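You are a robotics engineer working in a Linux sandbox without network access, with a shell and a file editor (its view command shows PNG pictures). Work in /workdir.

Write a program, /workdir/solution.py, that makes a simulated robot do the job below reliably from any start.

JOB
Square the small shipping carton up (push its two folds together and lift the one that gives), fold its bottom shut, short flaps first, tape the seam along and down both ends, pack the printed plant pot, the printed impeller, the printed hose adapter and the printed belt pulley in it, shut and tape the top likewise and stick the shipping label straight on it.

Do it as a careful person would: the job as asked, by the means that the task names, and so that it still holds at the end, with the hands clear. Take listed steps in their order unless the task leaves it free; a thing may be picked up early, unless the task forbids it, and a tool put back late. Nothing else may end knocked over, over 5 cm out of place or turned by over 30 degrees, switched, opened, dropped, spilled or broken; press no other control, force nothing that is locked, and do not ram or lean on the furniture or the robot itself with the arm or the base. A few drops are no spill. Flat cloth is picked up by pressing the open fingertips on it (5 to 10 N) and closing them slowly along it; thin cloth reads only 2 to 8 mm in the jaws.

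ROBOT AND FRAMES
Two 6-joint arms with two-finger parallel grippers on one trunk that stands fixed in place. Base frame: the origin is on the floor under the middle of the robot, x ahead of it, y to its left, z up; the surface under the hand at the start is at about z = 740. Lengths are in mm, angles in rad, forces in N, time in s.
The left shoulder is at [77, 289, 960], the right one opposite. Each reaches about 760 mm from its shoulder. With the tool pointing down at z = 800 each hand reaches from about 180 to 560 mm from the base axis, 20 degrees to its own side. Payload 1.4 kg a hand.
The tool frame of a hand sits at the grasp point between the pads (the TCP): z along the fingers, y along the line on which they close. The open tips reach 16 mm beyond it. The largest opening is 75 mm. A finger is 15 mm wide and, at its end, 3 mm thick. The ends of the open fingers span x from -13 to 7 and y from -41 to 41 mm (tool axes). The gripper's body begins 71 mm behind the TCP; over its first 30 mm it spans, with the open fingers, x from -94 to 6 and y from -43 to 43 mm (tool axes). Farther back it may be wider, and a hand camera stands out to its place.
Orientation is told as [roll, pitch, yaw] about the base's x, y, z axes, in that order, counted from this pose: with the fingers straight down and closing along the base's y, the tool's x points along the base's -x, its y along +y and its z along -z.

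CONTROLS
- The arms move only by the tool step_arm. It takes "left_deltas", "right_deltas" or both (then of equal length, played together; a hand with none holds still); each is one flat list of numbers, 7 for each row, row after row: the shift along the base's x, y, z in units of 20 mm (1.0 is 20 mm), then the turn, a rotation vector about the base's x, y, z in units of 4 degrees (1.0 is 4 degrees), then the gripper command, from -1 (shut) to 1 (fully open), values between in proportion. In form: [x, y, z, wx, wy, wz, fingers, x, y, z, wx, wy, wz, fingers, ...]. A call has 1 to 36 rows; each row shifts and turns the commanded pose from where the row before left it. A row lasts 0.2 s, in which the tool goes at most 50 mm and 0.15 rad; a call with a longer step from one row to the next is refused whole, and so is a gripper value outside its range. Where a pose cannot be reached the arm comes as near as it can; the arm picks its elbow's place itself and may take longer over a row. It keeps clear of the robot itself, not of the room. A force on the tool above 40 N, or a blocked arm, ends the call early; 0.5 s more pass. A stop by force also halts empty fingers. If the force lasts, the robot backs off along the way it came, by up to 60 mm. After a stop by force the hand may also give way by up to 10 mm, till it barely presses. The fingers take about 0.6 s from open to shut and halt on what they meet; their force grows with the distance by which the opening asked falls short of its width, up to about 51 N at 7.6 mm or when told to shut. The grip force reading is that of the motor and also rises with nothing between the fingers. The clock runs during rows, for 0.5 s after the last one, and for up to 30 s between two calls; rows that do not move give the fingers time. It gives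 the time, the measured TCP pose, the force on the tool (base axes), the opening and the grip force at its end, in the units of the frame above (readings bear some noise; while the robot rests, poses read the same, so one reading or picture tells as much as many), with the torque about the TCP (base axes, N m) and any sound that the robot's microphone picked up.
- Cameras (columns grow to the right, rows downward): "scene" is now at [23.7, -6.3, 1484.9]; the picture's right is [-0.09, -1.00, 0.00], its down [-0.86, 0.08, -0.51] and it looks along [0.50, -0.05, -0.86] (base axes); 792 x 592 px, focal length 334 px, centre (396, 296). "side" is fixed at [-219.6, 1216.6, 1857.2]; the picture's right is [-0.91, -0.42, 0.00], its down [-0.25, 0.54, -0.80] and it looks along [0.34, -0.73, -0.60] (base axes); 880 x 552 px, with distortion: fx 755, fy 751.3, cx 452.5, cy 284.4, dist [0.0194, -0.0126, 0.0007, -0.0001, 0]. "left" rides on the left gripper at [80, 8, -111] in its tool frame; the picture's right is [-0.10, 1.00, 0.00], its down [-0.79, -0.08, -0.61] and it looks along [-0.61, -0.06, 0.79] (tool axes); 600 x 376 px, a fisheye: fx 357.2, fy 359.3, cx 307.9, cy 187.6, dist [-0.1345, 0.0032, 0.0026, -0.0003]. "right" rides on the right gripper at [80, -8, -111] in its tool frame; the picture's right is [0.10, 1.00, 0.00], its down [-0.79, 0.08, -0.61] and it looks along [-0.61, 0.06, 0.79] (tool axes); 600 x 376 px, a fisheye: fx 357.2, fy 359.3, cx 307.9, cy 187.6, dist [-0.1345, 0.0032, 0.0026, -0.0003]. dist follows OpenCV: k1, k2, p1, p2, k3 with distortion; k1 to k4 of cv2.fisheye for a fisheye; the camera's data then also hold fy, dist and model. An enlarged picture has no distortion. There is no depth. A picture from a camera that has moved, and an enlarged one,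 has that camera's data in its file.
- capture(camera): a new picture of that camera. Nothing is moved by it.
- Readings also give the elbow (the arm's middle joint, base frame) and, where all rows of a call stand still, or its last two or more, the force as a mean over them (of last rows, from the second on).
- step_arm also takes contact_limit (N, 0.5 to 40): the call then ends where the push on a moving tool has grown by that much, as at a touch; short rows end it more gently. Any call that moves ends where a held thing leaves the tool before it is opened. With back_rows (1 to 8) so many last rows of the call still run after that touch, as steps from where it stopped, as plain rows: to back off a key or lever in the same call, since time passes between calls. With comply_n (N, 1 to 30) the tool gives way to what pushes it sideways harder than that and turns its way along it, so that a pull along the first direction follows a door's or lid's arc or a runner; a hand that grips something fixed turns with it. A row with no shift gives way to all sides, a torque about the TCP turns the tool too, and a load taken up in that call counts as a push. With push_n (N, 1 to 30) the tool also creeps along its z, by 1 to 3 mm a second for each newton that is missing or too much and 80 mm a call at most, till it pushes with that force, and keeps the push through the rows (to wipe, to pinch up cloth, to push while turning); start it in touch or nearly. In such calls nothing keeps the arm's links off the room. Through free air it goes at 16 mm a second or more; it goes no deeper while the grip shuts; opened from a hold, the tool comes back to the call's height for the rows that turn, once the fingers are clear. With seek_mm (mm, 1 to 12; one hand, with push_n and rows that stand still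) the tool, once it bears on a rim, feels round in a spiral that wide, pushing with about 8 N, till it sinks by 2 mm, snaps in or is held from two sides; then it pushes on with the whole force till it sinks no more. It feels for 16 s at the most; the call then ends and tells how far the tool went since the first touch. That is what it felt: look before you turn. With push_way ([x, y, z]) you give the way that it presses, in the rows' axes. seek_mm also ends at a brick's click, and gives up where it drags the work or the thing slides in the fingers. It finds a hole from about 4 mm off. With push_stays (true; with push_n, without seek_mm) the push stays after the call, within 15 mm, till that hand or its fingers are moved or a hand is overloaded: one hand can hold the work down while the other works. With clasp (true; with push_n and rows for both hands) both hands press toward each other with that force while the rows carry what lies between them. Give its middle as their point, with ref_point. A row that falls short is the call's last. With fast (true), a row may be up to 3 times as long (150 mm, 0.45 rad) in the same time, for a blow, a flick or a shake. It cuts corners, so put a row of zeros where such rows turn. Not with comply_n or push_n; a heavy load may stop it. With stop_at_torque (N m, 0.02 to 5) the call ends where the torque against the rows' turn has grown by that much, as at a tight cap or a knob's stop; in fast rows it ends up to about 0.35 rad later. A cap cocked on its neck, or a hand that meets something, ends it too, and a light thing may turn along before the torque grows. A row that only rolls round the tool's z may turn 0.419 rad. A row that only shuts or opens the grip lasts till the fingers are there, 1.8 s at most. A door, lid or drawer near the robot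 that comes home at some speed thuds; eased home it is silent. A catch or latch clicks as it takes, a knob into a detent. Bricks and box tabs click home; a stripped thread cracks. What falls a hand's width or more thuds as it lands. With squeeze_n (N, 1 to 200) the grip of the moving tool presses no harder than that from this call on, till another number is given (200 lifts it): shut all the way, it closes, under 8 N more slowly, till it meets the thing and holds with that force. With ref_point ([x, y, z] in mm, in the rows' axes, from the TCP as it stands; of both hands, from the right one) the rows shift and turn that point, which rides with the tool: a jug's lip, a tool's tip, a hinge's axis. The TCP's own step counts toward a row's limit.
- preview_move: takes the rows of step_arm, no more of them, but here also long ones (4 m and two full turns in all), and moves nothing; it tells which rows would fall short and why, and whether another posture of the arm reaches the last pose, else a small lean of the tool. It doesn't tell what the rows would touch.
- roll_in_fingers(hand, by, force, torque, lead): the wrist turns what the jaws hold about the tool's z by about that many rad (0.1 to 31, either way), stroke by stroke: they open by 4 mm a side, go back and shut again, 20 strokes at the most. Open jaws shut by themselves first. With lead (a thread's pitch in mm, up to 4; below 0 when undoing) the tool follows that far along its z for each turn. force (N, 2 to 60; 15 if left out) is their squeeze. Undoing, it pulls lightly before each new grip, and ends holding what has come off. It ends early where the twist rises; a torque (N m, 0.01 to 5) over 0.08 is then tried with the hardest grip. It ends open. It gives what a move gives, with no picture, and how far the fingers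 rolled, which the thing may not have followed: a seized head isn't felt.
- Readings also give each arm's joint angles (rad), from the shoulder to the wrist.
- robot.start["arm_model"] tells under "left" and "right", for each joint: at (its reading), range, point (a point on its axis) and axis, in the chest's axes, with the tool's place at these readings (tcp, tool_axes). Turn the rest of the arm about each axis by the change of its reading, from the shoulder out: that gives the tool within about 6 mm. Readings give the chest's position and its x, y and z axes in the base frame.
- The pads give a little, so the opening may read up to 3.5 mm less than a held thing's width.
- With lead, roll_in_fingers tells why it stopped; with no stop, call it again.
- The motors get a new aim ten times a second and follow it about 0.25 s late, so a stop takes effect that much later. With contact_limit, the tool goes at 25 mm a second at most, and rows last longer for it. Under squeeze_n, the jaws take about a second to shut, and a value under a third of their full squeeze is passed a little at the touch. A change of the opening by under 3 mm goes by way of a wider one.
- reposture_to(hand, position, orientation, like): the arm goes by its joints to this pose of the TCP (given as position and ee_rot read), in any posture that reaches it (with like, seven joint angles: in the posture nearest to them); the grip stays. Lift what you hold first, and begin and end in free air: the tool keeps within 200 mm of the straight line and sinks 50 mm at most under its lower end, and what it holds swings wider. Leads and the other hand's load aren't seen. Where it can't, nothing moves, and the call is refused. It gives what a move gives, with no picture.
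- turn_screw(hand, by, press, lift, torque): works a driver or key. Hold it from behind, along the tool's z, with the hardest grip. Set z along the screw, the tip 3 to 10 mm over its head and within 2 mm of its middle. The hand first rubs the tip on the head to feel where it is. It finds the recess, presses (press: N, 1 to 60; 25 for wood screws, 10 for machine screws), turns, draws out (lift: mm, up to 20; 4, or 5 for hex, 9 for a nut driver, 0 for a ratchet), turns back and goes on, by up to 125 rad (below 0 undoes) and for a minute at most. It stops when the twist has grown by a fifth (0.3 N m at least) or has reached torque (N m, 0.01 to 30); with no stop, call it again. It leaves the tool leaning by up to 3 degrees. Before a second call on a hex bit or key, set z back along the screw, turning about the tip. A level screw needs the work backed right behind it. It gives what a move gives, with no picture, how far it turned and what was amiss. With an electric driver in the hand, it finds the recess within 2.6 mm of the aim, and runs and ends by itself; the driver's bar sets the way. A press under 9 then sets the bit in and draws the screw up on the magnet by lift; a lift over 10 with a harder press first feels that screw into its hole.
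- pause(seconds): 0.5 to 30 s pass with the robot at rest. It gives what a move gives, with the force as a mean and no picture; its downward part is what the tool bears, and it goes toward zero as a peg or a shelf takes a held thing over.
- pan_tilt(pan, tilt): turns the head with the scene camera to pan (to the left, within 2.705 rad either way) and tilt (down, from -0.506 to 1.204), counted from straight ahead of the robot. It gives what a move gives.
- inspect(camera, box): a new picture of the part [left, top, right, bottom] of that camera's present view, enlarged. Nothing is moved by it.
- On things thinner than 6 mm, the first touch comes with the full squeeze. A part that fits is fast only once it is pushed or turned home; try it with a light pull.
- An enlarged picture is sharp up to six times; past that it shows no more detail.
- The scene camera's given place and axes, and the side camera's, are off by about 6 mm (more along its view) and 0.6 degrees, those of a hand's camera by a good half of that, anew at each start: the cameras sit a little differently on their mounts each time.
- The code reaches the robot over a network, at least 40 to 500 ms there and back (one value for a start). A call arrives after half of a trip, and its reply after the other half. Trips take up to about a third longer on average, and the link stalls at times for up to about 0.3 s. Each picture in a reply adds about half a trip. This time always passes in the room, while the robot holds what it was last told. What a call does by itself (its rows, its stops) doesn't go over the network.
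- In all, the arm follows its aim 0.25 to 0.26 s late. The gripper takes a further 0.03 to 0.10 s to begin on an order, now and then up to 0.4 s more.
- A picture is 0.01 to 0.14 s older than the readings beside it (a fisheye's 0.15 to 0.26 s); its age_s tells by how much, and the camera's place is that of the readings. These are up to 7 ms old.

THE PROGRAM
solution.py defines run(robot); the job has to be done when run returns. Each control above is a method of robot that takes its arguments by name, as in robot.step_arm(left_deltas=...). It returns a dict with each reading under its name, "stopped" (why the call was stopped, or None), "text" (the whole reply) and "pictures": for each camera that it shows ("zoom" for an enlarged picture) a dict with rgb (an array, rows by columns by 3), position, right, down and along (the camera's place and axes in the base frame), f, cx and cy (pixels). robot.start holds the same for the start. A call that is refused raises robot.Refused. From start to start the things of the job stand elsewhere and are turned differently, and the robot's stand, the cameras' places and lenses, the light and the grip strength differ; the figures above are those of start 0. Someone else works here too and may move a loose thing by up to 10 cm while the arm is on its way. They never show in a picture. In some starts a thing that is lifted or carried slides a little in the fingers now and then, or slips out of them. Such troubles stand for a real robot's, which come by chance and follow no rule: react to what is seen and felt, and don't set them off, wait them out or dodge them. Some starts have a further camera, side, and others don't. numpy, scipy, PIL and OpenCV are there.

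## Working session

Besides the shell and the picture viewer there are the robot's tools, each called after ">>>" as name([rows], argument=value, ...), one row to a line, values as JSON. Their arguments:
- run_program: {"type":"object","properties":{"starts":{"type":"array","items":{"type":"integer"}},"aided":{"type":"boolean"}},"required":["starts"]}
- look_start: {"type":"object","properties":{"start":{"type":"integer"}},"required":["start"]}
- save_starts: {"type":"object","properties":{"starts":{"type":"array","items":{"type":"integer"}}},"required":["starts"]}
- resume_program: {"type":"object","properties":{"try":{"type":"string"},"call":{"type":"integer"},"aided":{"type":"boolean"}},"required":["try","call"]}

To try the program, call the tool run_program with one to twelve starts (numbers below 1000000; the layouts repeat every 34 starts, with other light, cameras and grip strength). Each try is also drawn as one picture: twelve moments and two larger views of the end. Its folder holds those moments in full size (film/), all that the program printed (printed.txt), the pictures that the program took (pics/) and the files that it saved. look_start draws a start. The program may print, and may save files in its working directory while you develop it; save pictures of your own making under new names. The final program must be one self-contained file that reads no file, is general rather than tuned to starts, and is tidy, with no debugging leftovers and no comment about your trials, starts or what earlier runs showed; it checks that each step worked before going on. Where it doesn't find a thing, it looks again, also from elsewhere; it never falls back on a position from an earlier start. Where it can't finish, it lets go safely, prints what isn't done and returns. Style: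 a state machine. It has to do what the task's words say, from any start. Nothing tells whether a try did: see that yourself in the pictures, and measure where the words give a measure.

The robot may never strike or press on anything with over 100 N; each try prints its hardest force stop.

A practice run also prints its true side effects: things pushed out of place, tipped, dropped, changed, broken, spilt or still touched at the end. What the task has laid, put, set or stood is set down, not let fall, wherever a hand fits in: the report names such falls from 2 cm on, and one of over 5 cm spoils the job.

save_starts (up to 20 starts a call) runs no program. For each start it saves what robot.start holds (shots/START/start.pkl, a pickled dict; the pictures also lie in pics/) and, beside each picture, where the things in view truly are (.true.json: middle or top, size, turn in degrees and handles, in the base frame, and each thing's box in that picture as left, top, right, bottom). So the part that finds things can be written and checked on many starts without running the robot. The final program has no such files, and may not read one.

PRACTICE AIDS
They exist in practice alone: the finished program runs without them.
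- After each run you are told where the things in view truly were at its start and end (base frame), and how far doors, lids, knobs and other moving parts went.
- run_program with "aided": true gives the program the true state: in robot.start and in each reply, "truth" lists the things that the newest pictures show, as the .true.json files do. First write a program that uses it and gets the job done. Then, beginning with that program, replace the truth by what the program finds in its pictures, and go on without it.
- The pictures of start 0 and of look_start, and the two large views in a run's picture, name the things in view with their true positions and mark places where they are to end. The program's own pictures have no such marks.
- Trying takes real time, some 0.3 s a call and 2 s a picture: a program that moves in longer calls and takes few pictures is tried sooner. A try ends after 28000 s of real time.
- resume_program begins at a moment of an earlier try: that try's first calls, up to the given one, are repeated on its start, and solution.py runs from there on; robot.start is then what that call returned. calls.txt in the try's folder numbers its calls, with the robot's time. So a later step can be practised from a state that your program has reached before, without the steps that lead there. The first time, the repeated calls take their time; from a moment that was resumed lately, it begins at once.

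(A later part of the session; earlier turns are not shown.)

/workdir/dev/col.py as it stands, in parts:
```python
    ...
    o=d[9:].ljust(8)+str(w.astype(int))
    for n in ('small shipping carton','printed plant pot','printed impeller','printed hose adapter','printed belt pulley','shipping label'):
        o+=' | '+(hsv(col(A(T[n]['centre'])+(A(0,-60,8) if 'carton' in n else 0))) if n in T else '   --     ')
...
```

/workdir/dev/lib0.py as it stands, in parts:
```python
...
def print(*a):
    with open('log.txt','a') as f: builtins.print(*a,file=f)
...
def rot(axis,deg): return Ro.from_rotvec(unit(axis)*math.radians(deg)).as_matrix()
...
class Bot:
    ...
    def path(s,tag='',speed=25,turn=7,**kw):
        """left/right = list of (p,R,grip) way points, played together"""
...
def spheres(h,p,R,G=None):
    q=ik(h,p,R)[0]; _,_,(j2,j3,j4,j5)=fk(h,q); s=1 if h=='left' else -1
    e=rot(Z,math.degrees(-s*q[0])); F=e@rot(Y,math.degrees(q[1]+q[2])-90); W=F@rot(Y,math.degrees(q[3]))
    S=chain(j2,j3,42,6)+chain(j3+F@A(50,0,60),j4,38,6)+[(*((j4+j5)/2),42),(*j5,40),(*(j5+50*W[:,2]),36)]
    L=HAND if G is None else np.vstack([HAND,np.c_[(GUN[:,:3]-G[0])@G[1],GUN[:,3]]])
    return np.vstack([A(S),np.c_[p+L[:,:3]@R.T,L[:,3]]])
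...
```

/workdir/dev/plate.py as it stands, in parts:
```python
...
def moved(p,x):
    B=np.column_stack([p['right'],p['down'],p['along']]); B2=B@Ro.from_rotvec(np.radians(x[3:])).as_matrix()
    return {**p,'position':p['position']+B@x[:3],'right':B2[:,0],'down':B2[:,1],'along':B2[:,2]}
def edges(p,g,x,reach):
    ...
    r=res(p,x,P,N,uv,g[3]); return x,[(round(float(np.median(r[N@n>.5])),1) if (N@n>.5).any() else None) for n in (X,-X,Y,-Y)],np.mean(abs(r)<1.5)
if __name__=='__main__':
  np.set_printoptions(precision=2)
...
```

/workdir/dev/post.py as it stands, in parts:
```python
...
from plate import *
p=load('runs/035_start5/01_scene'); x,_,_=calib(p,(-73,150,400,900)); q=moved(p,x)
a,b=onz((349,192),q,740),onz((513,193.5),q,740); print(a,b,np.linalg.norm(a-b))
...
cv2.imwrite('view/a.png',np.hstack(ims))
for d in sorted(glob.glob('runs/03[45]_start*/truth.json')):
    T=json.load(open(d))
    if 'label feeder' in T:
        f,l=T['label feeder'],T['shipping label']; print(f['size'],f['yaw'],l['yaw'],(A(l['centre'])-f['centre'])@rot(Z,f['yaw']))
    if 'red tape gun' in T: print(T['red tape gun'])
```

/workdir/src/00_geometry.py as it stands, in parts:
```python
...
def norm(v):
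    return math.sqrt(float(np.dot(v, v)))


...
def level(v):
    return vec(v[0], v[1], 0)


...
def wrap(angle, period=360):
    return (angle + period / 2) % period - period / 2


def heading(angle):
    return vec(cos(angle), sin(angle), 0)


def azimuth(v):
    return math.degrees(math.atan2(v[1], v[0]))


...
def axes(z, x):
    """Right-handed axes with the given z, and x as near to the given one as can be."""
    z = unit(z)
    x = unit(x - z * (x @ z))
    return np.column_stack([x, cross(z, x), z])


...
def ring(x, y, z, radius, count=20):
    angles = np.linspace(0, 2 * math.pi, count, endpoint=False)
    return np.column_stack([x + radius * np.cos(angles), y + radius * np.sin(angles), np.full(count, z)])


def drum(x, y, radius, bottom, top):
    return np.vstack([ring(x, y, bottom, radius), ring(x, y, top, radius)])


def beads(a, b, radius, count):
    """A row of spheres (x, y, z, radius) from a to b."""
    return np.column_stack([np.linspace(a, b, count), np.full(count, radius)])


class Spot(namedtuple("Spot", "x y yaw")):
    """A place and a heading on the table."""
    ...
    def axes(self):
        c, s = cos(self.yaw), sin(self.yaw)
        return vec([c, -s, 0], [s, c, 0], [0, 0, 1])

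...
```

View /workdir/view/a.png

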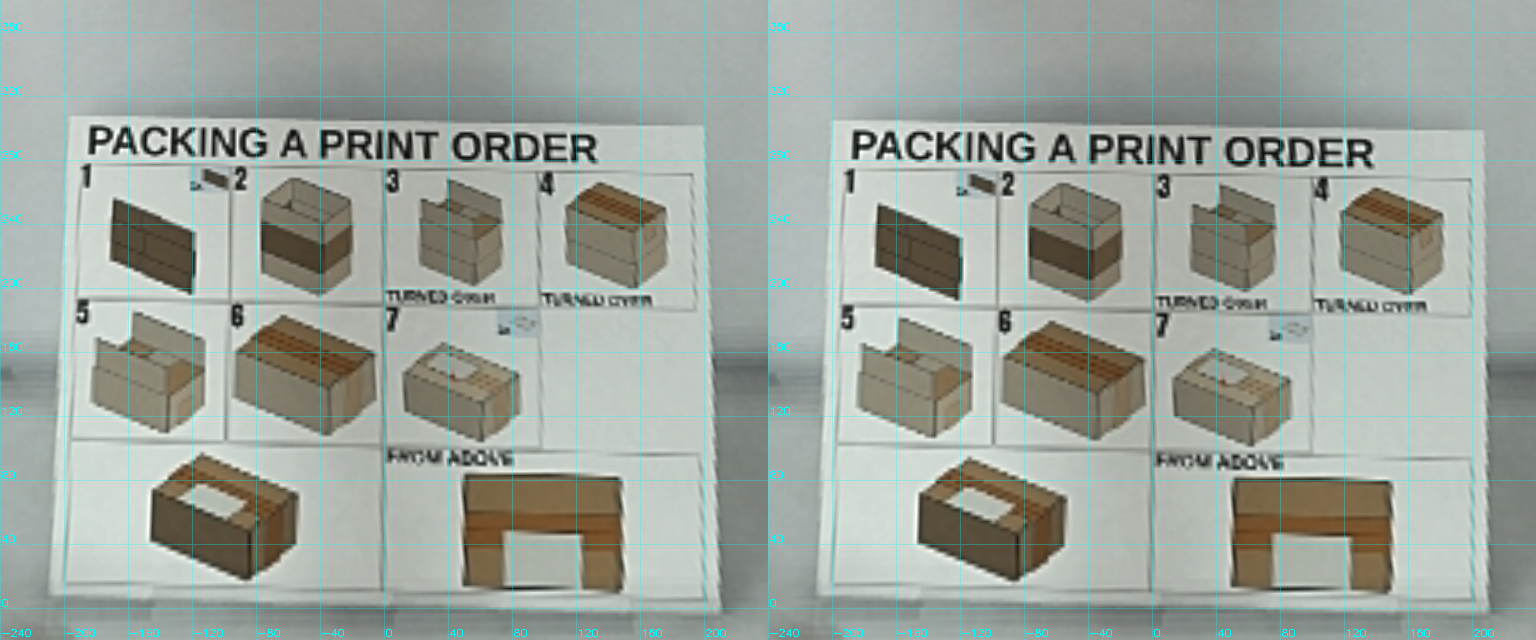

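```bash
cd /workdir; cat > src/10_things.py <<'E'
# ---------------------------------------------------------------- the shapes of things, each in its own frame

class Box:
    """An obstacle: a box between two corners, in the frame of a spot, optionally leaning back."""

    def __init__(self, spot, low, high, lean=0):
        self.axes = spot.axes @ rot(Y, lean)
        self.centre = spot.origin + self.axes @ (vec(low) + vec(high)) / 2
        self.half = (vec(high) - vec(low)) / 2

    def corners(self):
        return self.centre + corners(-self.half, self.half) @ self.axes.T


def clearance(spheres, boxes):
    """The least distance between the spheres and the boxes; negative where they overlap."""
    if not boxes:
        return 999.0
    local = (spheres[:, :3] - vec([b.centre for b in boxes])[:, None]) @ vec([b.axes for b in boxes])
    out = np.abs(local) - vec([b.half for b in boxes])[:, None]
    distance = np.sqrt((np.maximum(out, 0) ** 2).sum(2)) + np.minimum(out.max(2), 0)
    return float((distance - spheres[:, 3]).min())


def separation(a, b):
    """The least distance between two sets of spheres."""
    return float((np.sqrt(((a[:, None, :3] - b[:, :3]) ** 2).sum(2)) - a[:, None, 3] - b[:, 3]).min())


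ORIGIN = Spot(0, 0, 0)
PLATE_BACK, PLATE_FRONT, PLATE_SIDE, PLATE_TOP = -72.0, 152.5, 405.0, 893.0
TRUNK = [Box(ORIGIN, (PLATE_BACK, -PLATE_SIDE, 85), (PLATE_FRONT, PLATE_SIDE, PLATE_TOP - TABLE)),
         Box(ORIGIN, (-70, -30, 0), (-10, 30, 700)), Box(ORIGIN, (-70, -70, 690), (50, 70, 850))]

# A part is a stack of drums (radius, bottom, top); it is gripped with the fingertips at grip height.
Part = namedtuple("Part", "name colour hand drums grip")
POT = Part("plant pot", "purple", "left", ((23, 0, 20), (26, 20, 36), (23, 36, 48)), 22)
IMPELLER = Part("impeller", "red", "left", ((27, 0, 8), (23, 8, 20), (7, 20, 26)), 4)
ADAPTER = Part("hose adapter", "green", "right", ((25, 0, 22), (18, 22, 38)), 8)
PULLEY = Part("belt pulley", "yellow", "right", ((23, 0, 22),), 6)
PARTS = (IMPELLER, POT, PULLEY, ADAPTER)


def part_size(part):
    return max(d[0] for d in part.drums), part.drums[-1][2]


def part_box(part, spot):
    radius, height = part_size(part)
    return Box(spot, (-radius, -radius, 0), (radius, radius, height))


# The tape gun lies on its side, x towards its roller; its own frame has z = 0 in the middle of the tape's width.
GUN_HALF = 29.0
GUN_ROLL = drum(35, 8, 54.5, -23, 27)
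GUN_HANDLE = corners((-153, -28, -20), (-23, -6, 16))
GUN_ROLLER = drum(142, -51, 11.5, -25, 27)
ROLLER = vec(142, -51, 0)
GUN_SPHERES = np.vstack([beads((-138, -17, 0), (-30, -17, 0), 18, 6), np.c_[ring(35, 8, 0, 26, 6), np.full(6, 34)],
                         [(100, -22, 0, 28), (140, -47, -14, 16), (140, -47, 14, 16)]])


def gun_boxes(spot):
    return [Box(spot, (-153, -30, 0), (-20, -4, 48)), Box(spot, (-22, -47, 0), (90, 63, 60)),
            Box(spot, (90, -63, 0), (154, -5, 58))]


# The feeder's x points to the label's free end.
FEEDER = corners((-59, -60, 0), (59, 60, 75))
LABEL_LENGTH, LABEL_WIDTH, LABEL_HEIGHT, LABEL_AHEAD = 114.0, 76.0, 75.0, 26.0
LABEL = corners((-LABEL_LENGTH / 2, -LABEL_WIDTH / 2, 0), (LABEL_LENGTH / 2, LABEL_WIDTH / 2, 0))

# The instruction board leans back along its x; it is known by its brown pictures (to the left, up, radius).
BOARD_LEAN = 32
BOARD_PICTURES = ((148, 226, 28), (50, 228, 32), (-48, 228, 30), (-147, 228, 33), (148, 140, 35), (50, 142, 38),
                  (-49, 132, 34), (100, 52, 39), (-99, 50, 42))


def board_pictures(spot, grown=0):
    return [spot.put(ring(up, left, 0, radius + grown)[:, ::-1] @ rot(Y, BOARD_LEAN).T) for left, up, radius in BOARD_PICTURES]


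def board_box(spot):
    return Box(spot, (0, -212, 0), (90, 212, 300), BOARD_LEAN)


# The carton's x runs along its seam. Flat, its spot is the middle of the lower long wall.
END, FLANK, WALL, FLAP = 113.0, 77.0, 104.0, 75.0
TUBE = WALL / 2 + FLAP
FLAT_LOW, FLAT_HIGH, FLAT_SLOT = vec(-261, -TUBE, 0), vec(111, TUBE, 11), -42.0


def lying_shape(skew):
    """The carton on its long wall, with the end walls at an angle: 0 is flat and 90 is square."""
    top = vec(-150 * cos(skew), 0, max(150 * sin(skew) + 3, 11))
    low = corners((-END + 1, -TUBE, 0), (END - 1, TUBE, 0))[::2]
    return np.vstack([low, low + top])


def standing_shape(height):
    return corners((-END, -FLANK, 0), (END, FLANK, height))


E
cat > src/20_vision.py <<'E'
# ---------------------------------------------------------------- pictures

# Colours after white balance: hue from, hue to, saturation from, to, brightness from, to (the table's is 1).
COLOURS = {"purple": (245, 295, .3, 1, .08, 2), "red": (345, 12, .42, 1, .12, 2), "green": (95, 160, .3, 1, .08, 2),
           "yellow": (38, 58, .5, 1, .2, 2), "orange": (18, 37, .56, 1, .15, 2), "brown": (18, 44, .2, .56, .12, 1.6),
           "card": (18, 44, .2, 1, .1, 1.8), "dark": (0, 360, 0, .45, 0, .5), "black": (0, 360, 0, 1, 0, .22),
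           "grey": (0, 360, 0, .14, .42, 2)}


class View:
    """A picture with its camera; mount is the camera's small error in place (mm) and turn (degrees), in its own axes."""

    def __init__(self, picture, mount=np.zeros(6), white=None):
        given = np.column_stack([picture[k] for k in ("right", "down", "along")])
        self.position = vec(picture["position"]) + given @ mount[:3]
        self.axes = given @ Rotation.from_rotvec(np.radians(mount[3:])).as_matrix()
        self.focal = vec(picture["f"], picture.get("fy", picture["f"]))
        self.centre = vec(picture["cx"], picture["cy"]) - .5
        self.rgb = np.asarray(picture["rgb"], np.float32)
        self.size = self.rgb.shape[:2]
        self.white = white
        self.seen = np.ones(self.size, np.uint8)
        self.hsv = None

    def pixels(self, points):
        local = (points - self.position) @ self.axes
        return self.centre + self.focal * local[..., :2] / np.maximum(local[..., 2:], 1)

    def on_level(self, pixels, z):
        slopes = (np.asarray(pixels, float) - self.centre) / self.focal
        rays = slopes @ self.axes[:, :2].T + self.axes[:, 2]
        return self.position + rays * (z - self.position[2]) / rays[..., 2:]

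    def sample(self, image, points):
        """The image's values where the points (rows by columns by 3) show; NaN outside of it."""
        at = self.pixels(points).astype(np.float32)
        return cv2.remap(np.asarray(image, np.float32), at[..., 0], at[..., 1], cv2.INTER_LINEAR, borderValue=(np.nan,) * 3)

    def find_white(self):
        """The table's colour: the middle one of the bright, colourless pixels that show the table's level."""
        grid = np.stack(np.meshgrid(np.arange(200., 750, 8), np.arange(-450., 450, 8), [TABLE]), -1)[:, :, 0]
        colours = self.sample(self.rgb, grid).reshape(-1, 3)
        colours = colours[np.isfinite(colours).all(1)]
        plain = colours[colours.min(1) > .72 * colours.max(1)]
        if len(plain) < 20:
            return np.full(3, 140, np.float32)
        return np.median(plain[plain.sum(1) > .6 * np.percentile(plain.sum(1), 85)], 0)

    def colour(self, *names):
        if self.hsv is None:
            white = self.find_white() if self.white is None else self.white
            self.hsv = cv2.split(cv2.cvtColor(cv2.GaussianBlur(self.rgb, (0, 0), .7) / white, cv2.COLOR_RGB2HSV))
        hue, saturation, value = self.hsv
        mask = np.zeros(self.size, bool)
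        for h0, h1, s0, s1, v0, v1 in (COLOURS[name] for name in names):
            mask |= ((hue - h0) % 360 <= (h1 - h0 if h1 > h0 else h1 + 360 - h0)) & (saturation >= s0) & (saturation <= s1) \
                & (value >= v0) & (value <= v1)
        return mask

    def silhouette(self, bodies):
        """The mask of some convex bodies, each given by its points."""
        mask = np.zeros(self.size, np.uint8)
        for body in bodies:
            hull = cv2.convexHull(np.clip(self.pixels(body) * 16, -1e6, 1e6).astype(np.int32))
            cv2.fillConvexPoly(mask, hull, 1, cv2.LINE_8, 4)
        return mask

    def hide(self, bodies):
        self.seen[self.silhouette(bodies) > 0] = 0

    def hide_spheres(self, spheres, grown=10):
        depths = (spheres[:, :3] - self.position) @ self.axes[:, 2]
        for (u, v), depth, radius in zip(self.pixels(spheres[:, :3]), depths, spheres[:, 3]):
            if depth > 60 and abs(u) + abs(v) < 1e4:
                stretch = math.hypot(1, norm((vec(u, v) - self.centre) / self.focal))
                cv2.circle(self.seen, (int(u), int(v)), int((radius + grown) * stretch * self.focal[0] / depth), 0, -1)

    def evidence(self, mask, neutral=None):
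        """+1 where the mask is set, -1 where it is not, and 0 where nothing can be told."""
        votes = np.where(mask, 1, -1).astype(np.float32) * self.seen
        return votes if neutral is None else votes * (mask | ~neutral)

    def blobs(self, mask, z, least_area):
        """The middles of the mask's patches on a level, largest first."""
        _, _, stats, middles = cv2.connectedComponentsWithStats((mask & (self.seen > 0)).astype(np.uint8))
        found = []
        for area, middle in sorted(zip(stats[1:, 4], map(tuple, middles[1:])), reverse=True)[:30]:
            point = self.on_level(middle, z)
            if area * (norm(point - self.position) / self.focal[0]) ** 2 > least_area:
                found.append(point)
        return found


class Match:
    """Fits a model to a picture. The model gives, for its parameters, a list of convex bodies for each evidence."""

    def __init__(self, view, model, *evidences):
        self.view, self.model, self.evidences = view, model, evidences

    def score(self, values):
        return sum(cv2.mean(evidence, mask)[0] * cv2.countNonZero(mask)
                   for evidence, mask in zip(self.evidences, map(self.view.silhouette, self.model(values))))

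    def best(self, guesses, step):
        values = vec(max(guesses, key=self.score))
        for scale in (1, .3):
            simplex = np.vstack([values, values + np.diag(vec(step) * scale)])
            values = minimize(lambda v: -self.score(v), values, method="Nelder-Mead",
                              options=dict(initial_simplex=simplex, xatol=.2, fatol=2, maxfev=70 * len(values))).x
        return values

    def quality(self, values):
        """The share of the model's visible silhouette that has the right colour; 0 where little of it shows."""
        masks = [self.view.silhouette(bodies) > 0 for bodies in self.model(values)]
        votes = np.concatenate([evidence[mask] for evidence, mask in zip(self.evidences, masks)])
        return float((votes > 0).sum() / max(np.count_nonzero(votes), .35 * len(votes), 1))

    def spill(self, values):
        """The share of a rim round the silhouette that has the model's colour too."""
        mask = self.view.silhouette(self.model(values)[0])
        width = max(3, int(.2 * math.sqrt(mask.sum())))
        rim = cv2.dilate(mask, np.ones((2 * width + 1,) * 2, np.uint8)) > cv2.dilate(mask, np.ones((3, 3), np.uint8))
        return float((self.evidences[0][rim] > 0).mean()) if rim.any() else 1.0


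def find_mount(pictures):
    """The head camera's error, from where the edges of the robot's own dark plate show."""
    rim = [(PLATE_FRONT, PLATE_SIDE, PLATE_TOP), (PLATE_FRONT, -PLATE_SIDE, PLATE_TOP),
           (PLATE_BACK, -PLATE_SIDE, PLATE_TOP), (PLATE_BACK, PLATE_SIDE, PLATE_TOP)]
    points = np.vstack([np.linspace(a, b, 34)[1:-1] for a, b in zip(rim, rim[1:] + rim[:1])])
    outward = np.repeat([X, -Y, -X, Y], 32, 0)
    cameras = [{**picture, "rgb": np.zeros((1, 1, 3))} for picture in pictures]
    mount = np.zeros(6)
    for reach, noise in ((28, 4), (10, 1.5), (5, .8)):
        edges = []
        for picture in pictures:
            view = View(picture, mount)
            lines = points[:, None] + np.arange(-reach - 4, reach + 4.1, .5)[:, None] * outward[:, None]
            red = cv2.GaussianBlur(view.sample(view.rgb[..., 0], lines), (9, 1), 1.5)
            brighter = np.nan_to_num((red[:, 8:] - red[:, :-8]) / (red[:, :-8] + 25)) > .3
            good = np.isfinite(red).all(1) & brighter.any(1)
            at = np.nan_to_num((red[:, 5:-3] - red[:, 3:-5]) * brighter).argmax(1) + 4
            edges.append((good, view.pixels(lines[np.arange(len(at)), at])[good]))

        def misfit(trial):
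            gaps = [((View(camera, trial).on_level(pixels, PLATE_TOP) - points[good]) * outward[good]).sum(1)
                    for camera, (good, pixels) in zip(cameras, edges)]
            return np.concatenate(gaps + [trial / vec(4, 4, 8, .4, .4, .4)])

        mount = least_squares(misfit, mount, loss="cauchy", f_scale=noise).x
    return mount


def find_bench(view):
    """The spot where the yellow line meets the table's front edge, with x along the line."""
    grid = np.stack(np.meshgrid(np.arange(150., 1150, 2), np.arange(-700., 900, 2), [TABLE]), -1)[:, :, 0]
    yellow = (np.nan_to_num(view.sample(view.colour("yellow"), grid)) > .4).astype(np.uint8)
    lines = cv2.HoughLines(yellow, 1, math.pi / 360, 90)
    if lines is None:
        return None
    offset, angle = lines[0, 0]
    rows, columns = np.nonzero(yellow)
    on_line = np.abs(columns * math.cos(angle) + rows * math.sin(angle) - offset) < 7
    dx, dy, x, y = cv2.fitLine(grid[rows[on_line], columns[on_line], :2].astype(np.float32), cv2.DIST_HUBER, 0, .01, .01)[:, 0]
    line = Spot(float(x), float(y), wrap(azimuth((dx, dy)), 180))
    ahead = np.arange(-700., 0, 1)
    strip = line.put(np.stack(np.meshgrid(ahead, np.arange(-750., 0, 10), [0.]), -1)[:, :, 0])
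    grey = np.nan_to_num(view.sample(view.colour("grey"), strip)) > .5
    grey &= strip[..., 0] > view.on_level(view.pixels(vec(PLATE_FRONT, 0, PLATE_TOP)), TABLE)[0]
    first = [ahead[row.argmax()] for row in cv2.erode(grey.astype(np.uint8), np.ones((1, 7), np.uint8)) if row.any()]
    if len(first) < 10:
        return None
    return Spot(*line.at(np.percentile(first, 30) - 6)[:2], line.yaw)


def work_top(bench, height=0):
    """The part of the table on which the job's things stand."""
    return bench.put(corners((3, -1010, 0), (620, 75, height)))


def find_gun(view, bench):
    inside = view.silhouette([work_top(bench)]) > 0
    roll = view.evidence(view.colour("orange", "red") & inside, view.colour("black"))
    handle, roller = view.evidence(view.colour("red") & inside), view.evidence(view.colour("black", "dark", "brown"))

    def model(v):
        return [[Spot(*v).put(body + GUN_HALF * Z)] for body in (GUN_ROLL, GUN_HANDLE, GUN_ROLLER)]

    match = Match(view, model, roll, handle, roller)
    for middle in view.blobs(view.colour("orange") & inside, TABLE + 35, 3000)[:3]:
        guesses = [(*(middle + shift * X - rot(Z, yaw) @ vec(35, 8, 0))[:2], yaw) for yaw in range(-180, 180, 8) for shift in (0, 20)]
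        values = match.best(guesses, (8, 8, 4))
        if match.quality(values) > .85:
            return Spot(*values)
    return None


def find_part(view, part, near=None, bench=None, z=TABLE):
    """A part's spot, either near a given one or anywhere on the bench."""
    mask = view.colour(part.colour)
    if bench is not None:
        mask = mask & (view.silhouette([work_top(bench)]) > 0)
    drums = [drum(0, 0, *d) for d in part.drums]
    match = Match(view, lambda v: [[body + vec(*v, z) for body in drums]], view.evidence(mask, view.colour("black")))
    core = cv2.morphologyEx(mask.astype(np.uint8), cv2.MORPH_CLOSE, np.ones((3, 3), np.uint8)).astype(np.float32)
    width = int(34 * view.focal[0] / (view.position[2] - z) / 1.2) | 1
    found = []
    for middle in view.blobs(cv2.blur(core, (width, width)) > .6, z + part_size(part)[1] / 2, 20)[:6]:
        if near is None or norm(level(middle - near.origin)) < 130:
            values = match.best([middle[:2]], (6, 6))
            found.append((match.quality(values) - match.spill(values), *values))
    return Spot(*max(found)[1:], 0) if found and max(found)[0] > .6 else None


def find_board(view, bench):
    mask = view.colour("card") | (cv2.blur(view.hsv[1] * view.colour("card", "grey"), (3, 3)) > .15) & (abs(view.hsv[0] - 38) < 14)
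    match = Match(view, lambda v: [board_pictures(Spot(*v))], view.evidence(mask))
    guesses = [(*bench.at(ahead, right)[:2], bench.yaw) for ahead in range(240, 540, 25) for right in range(250, 700, 25)]
    values = match.best(guesses, (15, 15, 5))
    return Spot(*values) if match.quality(values) > .6 else None


def find_flat(view, bench):
    """The flat carton; the slots between the flaps of its upper layer tell which way round it lies."""
    brown = view.colour("brown")
    match = Match(view, lambda v: [[Spot(*v).put(corners(FLAT_LOW, FLAT_HIGH))]], view.evidence(brown, view.colour("black")))
    middle_offset = (FLAT_LOW[0] + FLAT_HIGH[0]) / 2
    solid = cv2.morphologyEx(brown.astype(np.uint8), cv2.MORPH_CLOSE, np.ones((7, 7), np.uint8))
    solid = cv2.morphologyEx(solid, cv2.MORPH_OPEN, np.ones((9, 9), np.uint8)) > 0
    for middle in view.blobs(solid & (view.silhouette([work_top(bench)]) > 0), TABLE + 10, 15000)[:2]:
        guesses = [(*(middle + shift * X - middle_offset * heading(yaw))[:2], yaw) for yaw in range(0, 180, 6) for shift in (-15, 10)]
        values = match.best(guesses, (10, 10, 4))
        if match.quality(values) > .93 and match.spill(values) < .2:
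            one = Spot(*values)
            other = Spot(*one.at(2 * middle_offset)[:2], wrap(one.yaw + 180))
            slots = vec([[(FLAT_SLOT + dx, side * y, 10) for dx in range(-8, 9)] for y in range(62, 118, 5) for side in (1, -1)])
            return min(one, other, key=lambda spot: np.nanmean(view.sample(view.hsv[2], spot.put(slots)).min(1)))
    return None


def find_label(view, bench):
    """The label on its dark feeder: its middle, with x towards its free end."""
    dark = view.colour("dark") & (view.silhouette([work_top(bench, 80)]) > 0)
    solid = cv2.morphologyEx(dark.astype(np.uint8), cv2.MORPH_OPEN, np.ones((5, 5), np.uint8))
    solid = cv2.morphologyEx(solid, cv2.MORPH_CLOSE, np.ones((15, 15), np.uint8)) > 0
    label = LABEL + vec(LABEL_AHEAD, 0, LABEL_HEIGHT)
    for middle in view.blobs(solid, TABLE + 40, 5000)[:4]:
        around = view.silhouette([corners(middle - vec(60, 60, 0), middle + vec(60, 60, 35))]) > 0
        paper = np.percentile(view.hsv[2][around], 92)
        white = (view.hsv[2] > .86 * paper) & (view.hsv[1] < .2)
        white = cv2.morphologyEx(white.astype(np.uint8), cv2.MORPH_CLOSE, np.ones((int(view.focal[0] / 110) | 1,) * 2, np.uint8)) > 0
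        match = Match(view, lambda v: [[Spot(*v).put(FEEDER)], [Spot(*v).put(label)]],
                      view.evidence(dark, white), view.evidence(white))
        guesses = [(middle[0] + dx, middle[1] + dy, yaw) for yaw in range(-180, 180, 10) for dx in (0, 20) for dy in (-15, 15)]
        values = match.best(guesses, (8, 8, 5))
        if match.quality(values) > .8:
            return Spot(*Spot(*values).at(LABEL_AHEAD)[:2], wrap(values[2]))
    return None


E
cat > dev/tv.py <<'E'
import sys,glob,json,time,os
src=''.join(open(f).read() for f in sorted(glob.glob('/workdir/src/[012]*.py'))); exec(compile(src,'src','exec'))
np.set_printoptions(precision=1,suppress=True,linewidth=170)
def load(f):
    f=f[:-4] if f.endswith('.png') else f
    p={k:(np.array(v) if isinstance(v,list) else v) for k,v in json.load(open(f+'.json')).items()}
    p['rgb']=cv2.imread(f+'.png')[...,::-1]; return p
def draw(v,bodies,im=None):
    im=np.clip(v.rgb[...,::-1]*1.3,0,255).astype(np.uint8).copy() if im is None else im
    for b in bodies: cv2.polylines(im,[cv2.convexHull((v.pixels(b)*16).astype(np.int32))],True,(255,255,0),1,cv2.LINE_AA,4)
    return im
if __name__=='__main__':
  E={}; ims=[]
  for d in sorted(glob.glob('runs/03[45]_start*/truth.json')):
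    T=json.load(open(d)); d=os.path.dirname(d); p=load(d+'/01_scene'); t0=time.time()
    m=find_mount([p]+[load(f) for f in glob.glob(d+'/05_plate.png')]); v=View(p,m); v.white=v.find_white(); bench=find_bench(v); o=d[9:].ljust(8)+' bench %d %d %.1f'%bench; B=[work_top(bench)]
    def err(k,s,n,dy=0):
        if s is None: return ' %s None'%k
        if n not in T: return ''
        e=vec(s.x-T[n]['centre'][0],s.y-T[n]['centre'][1],wrap(s.yaw-T[n]['yaw']-dy) if dy is not None else 0); E.setdefault(k,[]).append(e); return ' %s %d,%d'%(k,round(e[0]),round(e[1]))+(',%.0f'%e[2] if dy is not None else '')
    g=find_gun(v,bench); o+=err('G',g,'red tape gun')
    if g: B+=[g.put(b+GUN_HALF*Z) for b in (GUN_ROLL,GUN_HANDLE,GUN_ROLLER)]
    f=find_flat(v,bench); o+=err('F',f,'small shipping carton',180)
    if f: B+=[f.put(corners(FLAT_LOW,FLAT_HIGH))]
    l=find_label(v,bench); o+=err('L',l,'shipping label',-90)
    if l: B+=[l.put(LABEL+75*Z)]
    if g: v.hide([b.corners() for b in gun_boxes(g)])
    for part in PARTS:
        s=find_part(v,part,bench=bench); o+=err(part.colour[0],s,'printed '+part.name,None)
        if s: B+=[s.put(drum(0,0,*k)) for k in part.drums]
    if f: v.hide([f.put(corners(FLAT_LOW,FLAT_HIGH))])
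    b=find_board(v,bench); o+=' B '+('%d %d %d'%b if b else 'None')
    if b: B+=board_pictures(b)+[board_box(b).corners()[:4]]
    print(o,'t%.0f'%(time.time()-t0)); ims.append(draw(v,B)[20:420])
  for k in E: print(k,np.median(E[k],0),np.std(E[k],0))
  cv2.imwrite('view/a.png',np.vstack([np.hstack(ims[i:i+2]) for i in (2,4,12)]))
E
python3 dev/tv.py
```

```text
start0   bench 244 389 0.1 G None F -1,0,-0 L None r 231,-600 p 1,2 y -1,3 g -3,5 B None t1
start1   bench 195 438 -0.0 G None F -1,-2,1 L None r 360,-640 p 0,-1 y -3,6 g -3,5 B None t1
start7   bench 623 136 -45.0 G None F 0,2,1 L None r -201,-580 p -7,-1 y None g -6,7 B None t1
start10  bench 292 439 0.2 G None F -2,-3,0 L None r -4,-1 p 0,0 y -3,5 g -3,2 B None t1
start13  bench 293 339 -0.0 G None F -2,-2,1 L -223,-789,-158 r 75,-423 p 1,0 y -2,2 g -6,5 B None t2
start19  bench 247 440 -0.1 G None F -4,-1,0 L None r 140,-772 p -1,1 y -3,2 g -4,3 B None t1
start2   bench 244 440 0.0 G None F -1,-3,0 L None r 297,-595 p 0,1 y -3,2 g -4,3 B None t1
start20  bench 246 390 -0.0 G None F -3,3,1 L -172,-803,127 r -2,0 p 0,0 y -1,1 g -3,4 B None t1
start22  bench 343 440 -0.0 G None F 0,-1,1 L None r 330,-588 p 3,0 y -1,2 g -3,-2 B None t1
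start25  bench 243 339 0.2 G None F -2,1,0 L -185,-760,-154 r -4,-4 p -1,1 y -3,2 g -3,1 B None t1
start28  bench 244 390 0.0 G None F -1,-3,0 L -208,-767,117 r -1,-2 p 1,2 y -3,3 g -5,3 B None t1
start5   bench 343 339 0.0 G None F -2,-1,-0 L -181,-742,171 r 264,-574 p 3,3 y -4,5 g -5,2 B None t1
start6   bench 196 437 0.0 G None F -1,-4,0 L None r 289,-763 p 2,-1 y -4,3 g -2,4 B None t1
start9   bench 196 389 0.1 G None F -2,-1,0 L -200,-724,150 r -1,-2 p 0,3 y -4,3 g -2,2 B None t1
F [-1.6 -1.3  0.3] [1.  1.8 0.5]
r [ 107.8 -576.8    0. ] [163.6 304.2   0. ]
p [0.4 0.6 0. ] [2.3 1.2 0. ]
y [-2.8  2.9  0. ] [1.2 1.3 0. ]
g [-3.2  3.   0. ] [1.4 2.1 0. ]
L [-192.1 -763.4  121.9] [ 17.3  26.5 141.1]
```

View /workdir/view/a.png

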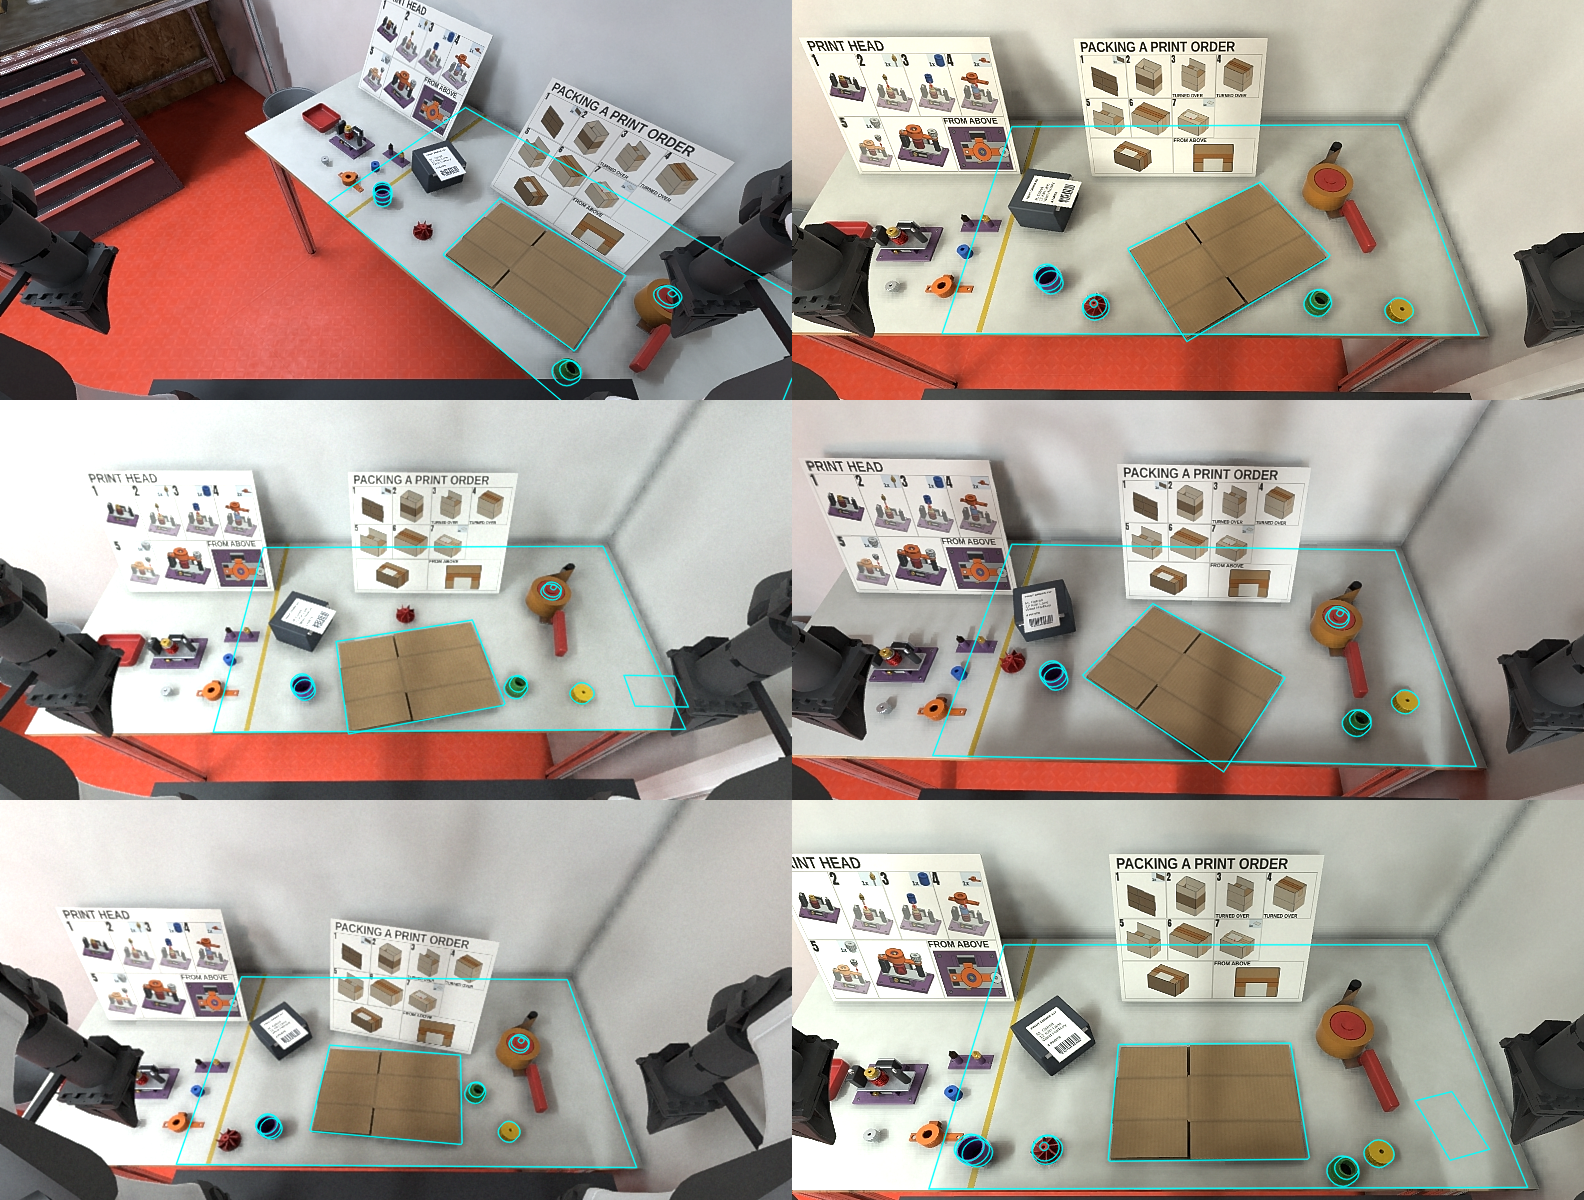

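```bash
cd /workdir; cat > dev/t2.py <<'E'
exec(open('/workdir/dev/tv.py').read().split("if __name__")[0])
ims=[]
for d in ('runs/035_start9','runs/035_start28','runs/035_start19'):
    p=load(d+'/01_scene'); v=View(p,find_mount([p])); v.colour('red'); h,s,val=v.hsv
    c=lambda m:np.dstack([m[40:330,230:640]]*3)
    col=np.zeros(v.size+(3,),np.uint8)
    for n,k in (('grey',(160,160,160)),('dark',(120,60,0)),('black',(255,0,255)),('brown',(60,100,140)),('orange',(0,140,255)),('red',(0,0,255)),('yellow',(0,255,255))): col[v.colour(n)]=k
    ims.append(np.hstack([col[40:330,230:640],c(np.clip(s*400,0,255).astype(np.uint8)),c(np.clip(val*170,0,255).astype(np.uint8))]))
cv2.imwrite('view/a.png',np.vstack(ims))
E
python3 dev/t2.py
```

```text
(no output)
```

View /workdir/view/a.png

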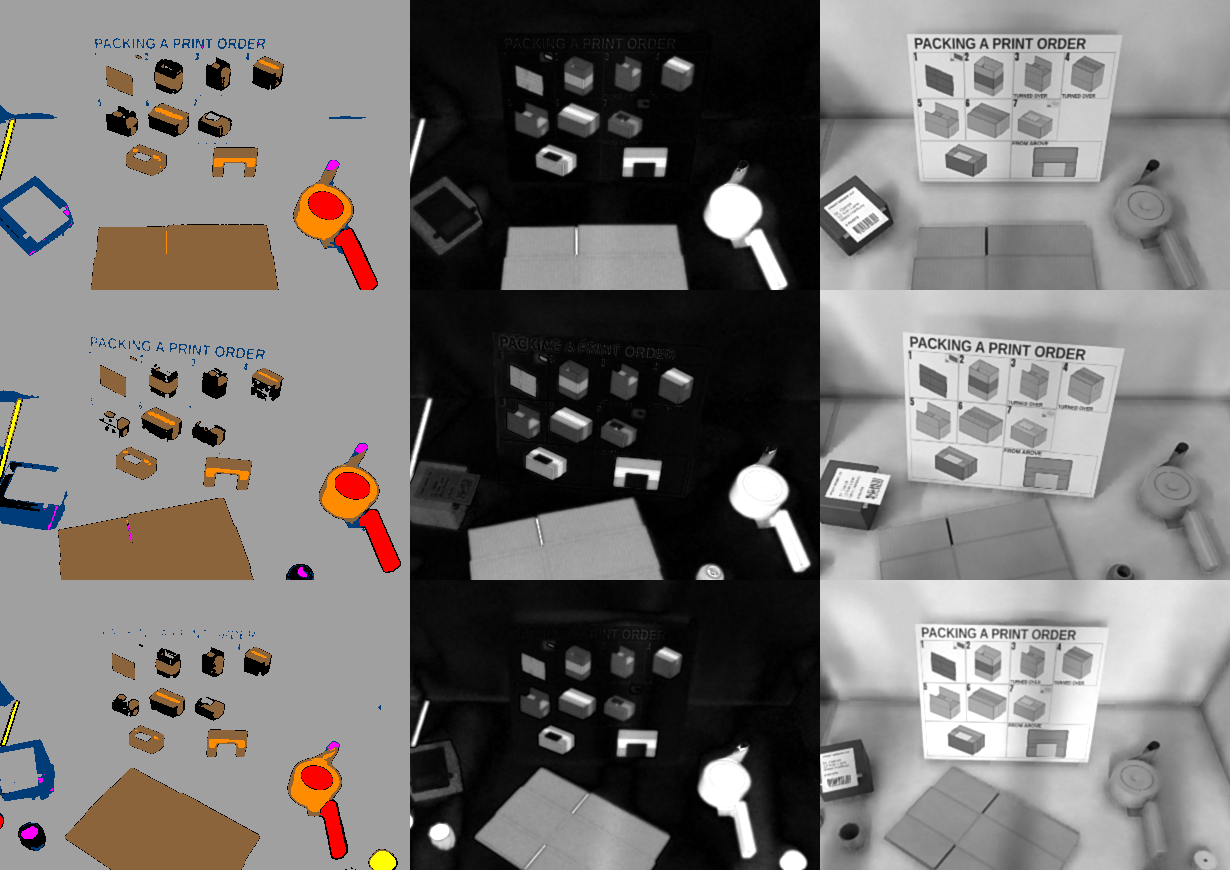

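```bash
cd /workdir; python3 - <<'E'
import re
s=open('src/20_vision.py').read()
s=s.replace('''"grey": (0, 360, 0, .14, .42, 2)}''','''"grey": (0, 360, 0, .14, .42, 2), "tan": (18, 52, .1, 1, .1, 1.8), "navy": (195, 255, .1, .55, .08, .8)}''')
s=s.replace('''"dark": (0, 360, 0, .45, 0, .5), ''','')
s=s.replace('''    mask = view.colour("card") | (cv2.blur(view.hsv[1] * view.colour("card", "grey"), (3, 3)) > .15) & (abs(view.hsv[0] - 38) < 14)
''','').replace('view.evidence(mask))\n    guesses = [(*bench','view.evidence(view.colour("tan")))\n    guesses = [(*bench')
s=s.replace('view.colour("black", "dark", "brown")','view.colour("black", "tan")').replace('dark = view.colour("dark")','dark = view.colour("navy", "black")')
open('src/20_vision.py','w').write(s)
E
cat > dev/t2.py <<'E'
exec(open('/workdir/dev/tv.py').read().split("if __name__")[0])
q=Match.quality
def qq(s,v):
    r=q(s,v); print('  q',v,round(r,2)); ims.append(draw(s.view,sum(s.model(v),[]))[40:330,200:660]); return r
Match.quality=qq
ims=[]
for d in ('runs/035_start9','runs/035_start28'):
    p=load(d+'/01_scene'); v=View(p,find_mount([p])); b=find_bench(v)
    for f in (find_gun,find_label,find_board): print(f.__name__,f(v,b))
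cv2.imwrite('view/a.png',np.vstack([np.hstack(ims[:3]),np.hstack(ims[-3:])]))
E
python3 dev/t2.py
```

```text
  q [ 490.4 -352.4    8.9] 0.81
find_gun None
  q [ 507.5  275.  -136.3] 0.65
find_label None
  q [624.9 -62.2   0.8] 0.81
find_board Spot(x=np.float64(624.8668566070614), y=np.float64(-62.19585953608696), yaw=np.float64(0.8312036002139358))
  q [ 518.6 -395.3    5.9] 0.78
find_gun None
  q [ 545.3  290.8 -100.2] 0.69
find_label None
  q [584.6 -27.3  -5.7] 0.78
find_board Spot(x=np.float64(584.643080158289), y=np.float64(-27.253435245132337), yaw=np.float64(-5.66389643812584))
```

View /workdir/view/a.png

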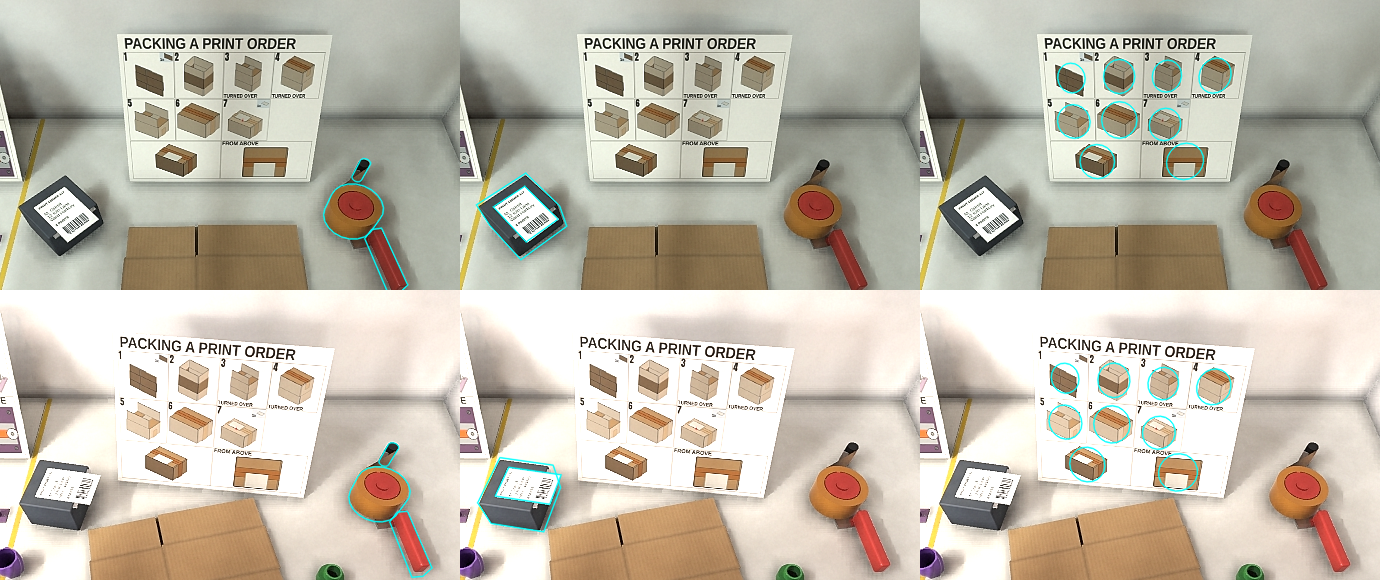

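```bash
cd /workdir; cat > dev/t2.py <<'E'
exec(open('/workdir/dev/tv.py').read().split("if __name__")[0])
ims=[]
for s in (6,9,25,28):
    d='runs/035_start%d'%s; T=json.load(open(d+'/truth.json')); p=load(d+'/01_scene'); m=find_mount([p,load(d+'/05_plate')]); v0=View(p,m); w=v0.find_white(); b=find_bench(v0)
    v=View(load(d+'/06_gun'),m,w); g=T['red tape gun']; S=Spot(*g['centre'][:2],g['yaw'])
    M=Match(v,lambda x:[[S.put(drum(x[0],x[1],x[2],5,x[3]))]],v.evidence(v.colour('orange','red'),v.colour('black'))); r=M.best([(35,8,54,56)],(3,3,3,3))
    M2=Match(v,lambda x:[[S.put(corners((x[0],x[2],x[4]),(x[1],x[3],x[5])))]],v.evidence(v.colour('red'))); h=M2.best([(-153,-23,-28,-6,9,45)],(3,3,3,3,3,3))
    M3=Match(v,lambda x:[[S.put(drum(x[0],x[1],x[2],55,56))]],v.evidence(v.colour('black'))); k=M3.best([(142,-51,11)],(3,3,2))
    print(s,'roll',r,'handle',h,'roller',k); ims.append(draw(v,M.model(r)[0]+M2.model(h)[0]+M3.model(k)[0])[:,150:650])
    def mod(x):
        global BOARD_LEAN; BOARD_LEAN=x[3]; return [board_pictures(Spot(*x[:3]))]
    bb=find_board(v0,b); M=Match(v0,mod,v0.evidence(v0.colour('tan'))); print('  board',M.best([(*bb,32)],(8,8,3,4))); BOARD_LEAN=32
cv2.imwrite('view/a.png',np.hstack(ims[1:]))
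E
python3 dev/t2.py
```

```text
6 roll [30.  13.7 51.2 57.3] handle [-151.6  -28.2  -23.2   -5.1   11.4   42.7] roller [130.8 -42.6  13.4]
  board [554.3 -12.7 -10.7  29.9]
9 roll [31.7 12.9 51.9 55.8] handle [-151.1  -26.6  -23.5   -6.6   11.5   42.6] roller [133.8 -43.8  13.6]
  board [634.8 -62.3   1.7  23.3]
25 roll [28.6 15.9 49.6 59.3] handle [-152.1  -29.1  -24.4   -5.    14.1   43.3] roller [131.4 -41.1  13.7]
  board [ 587.8 -105.2    3.    26.5]
28 roll [28.7 14.9 50.8 56.2] handle [-149.3  -27.2  -23.1   -6.5    9.1   40.3] roller [129.6 -41.7  13.3]
  board [591.3 -28.1  -5.5  25.5]
```

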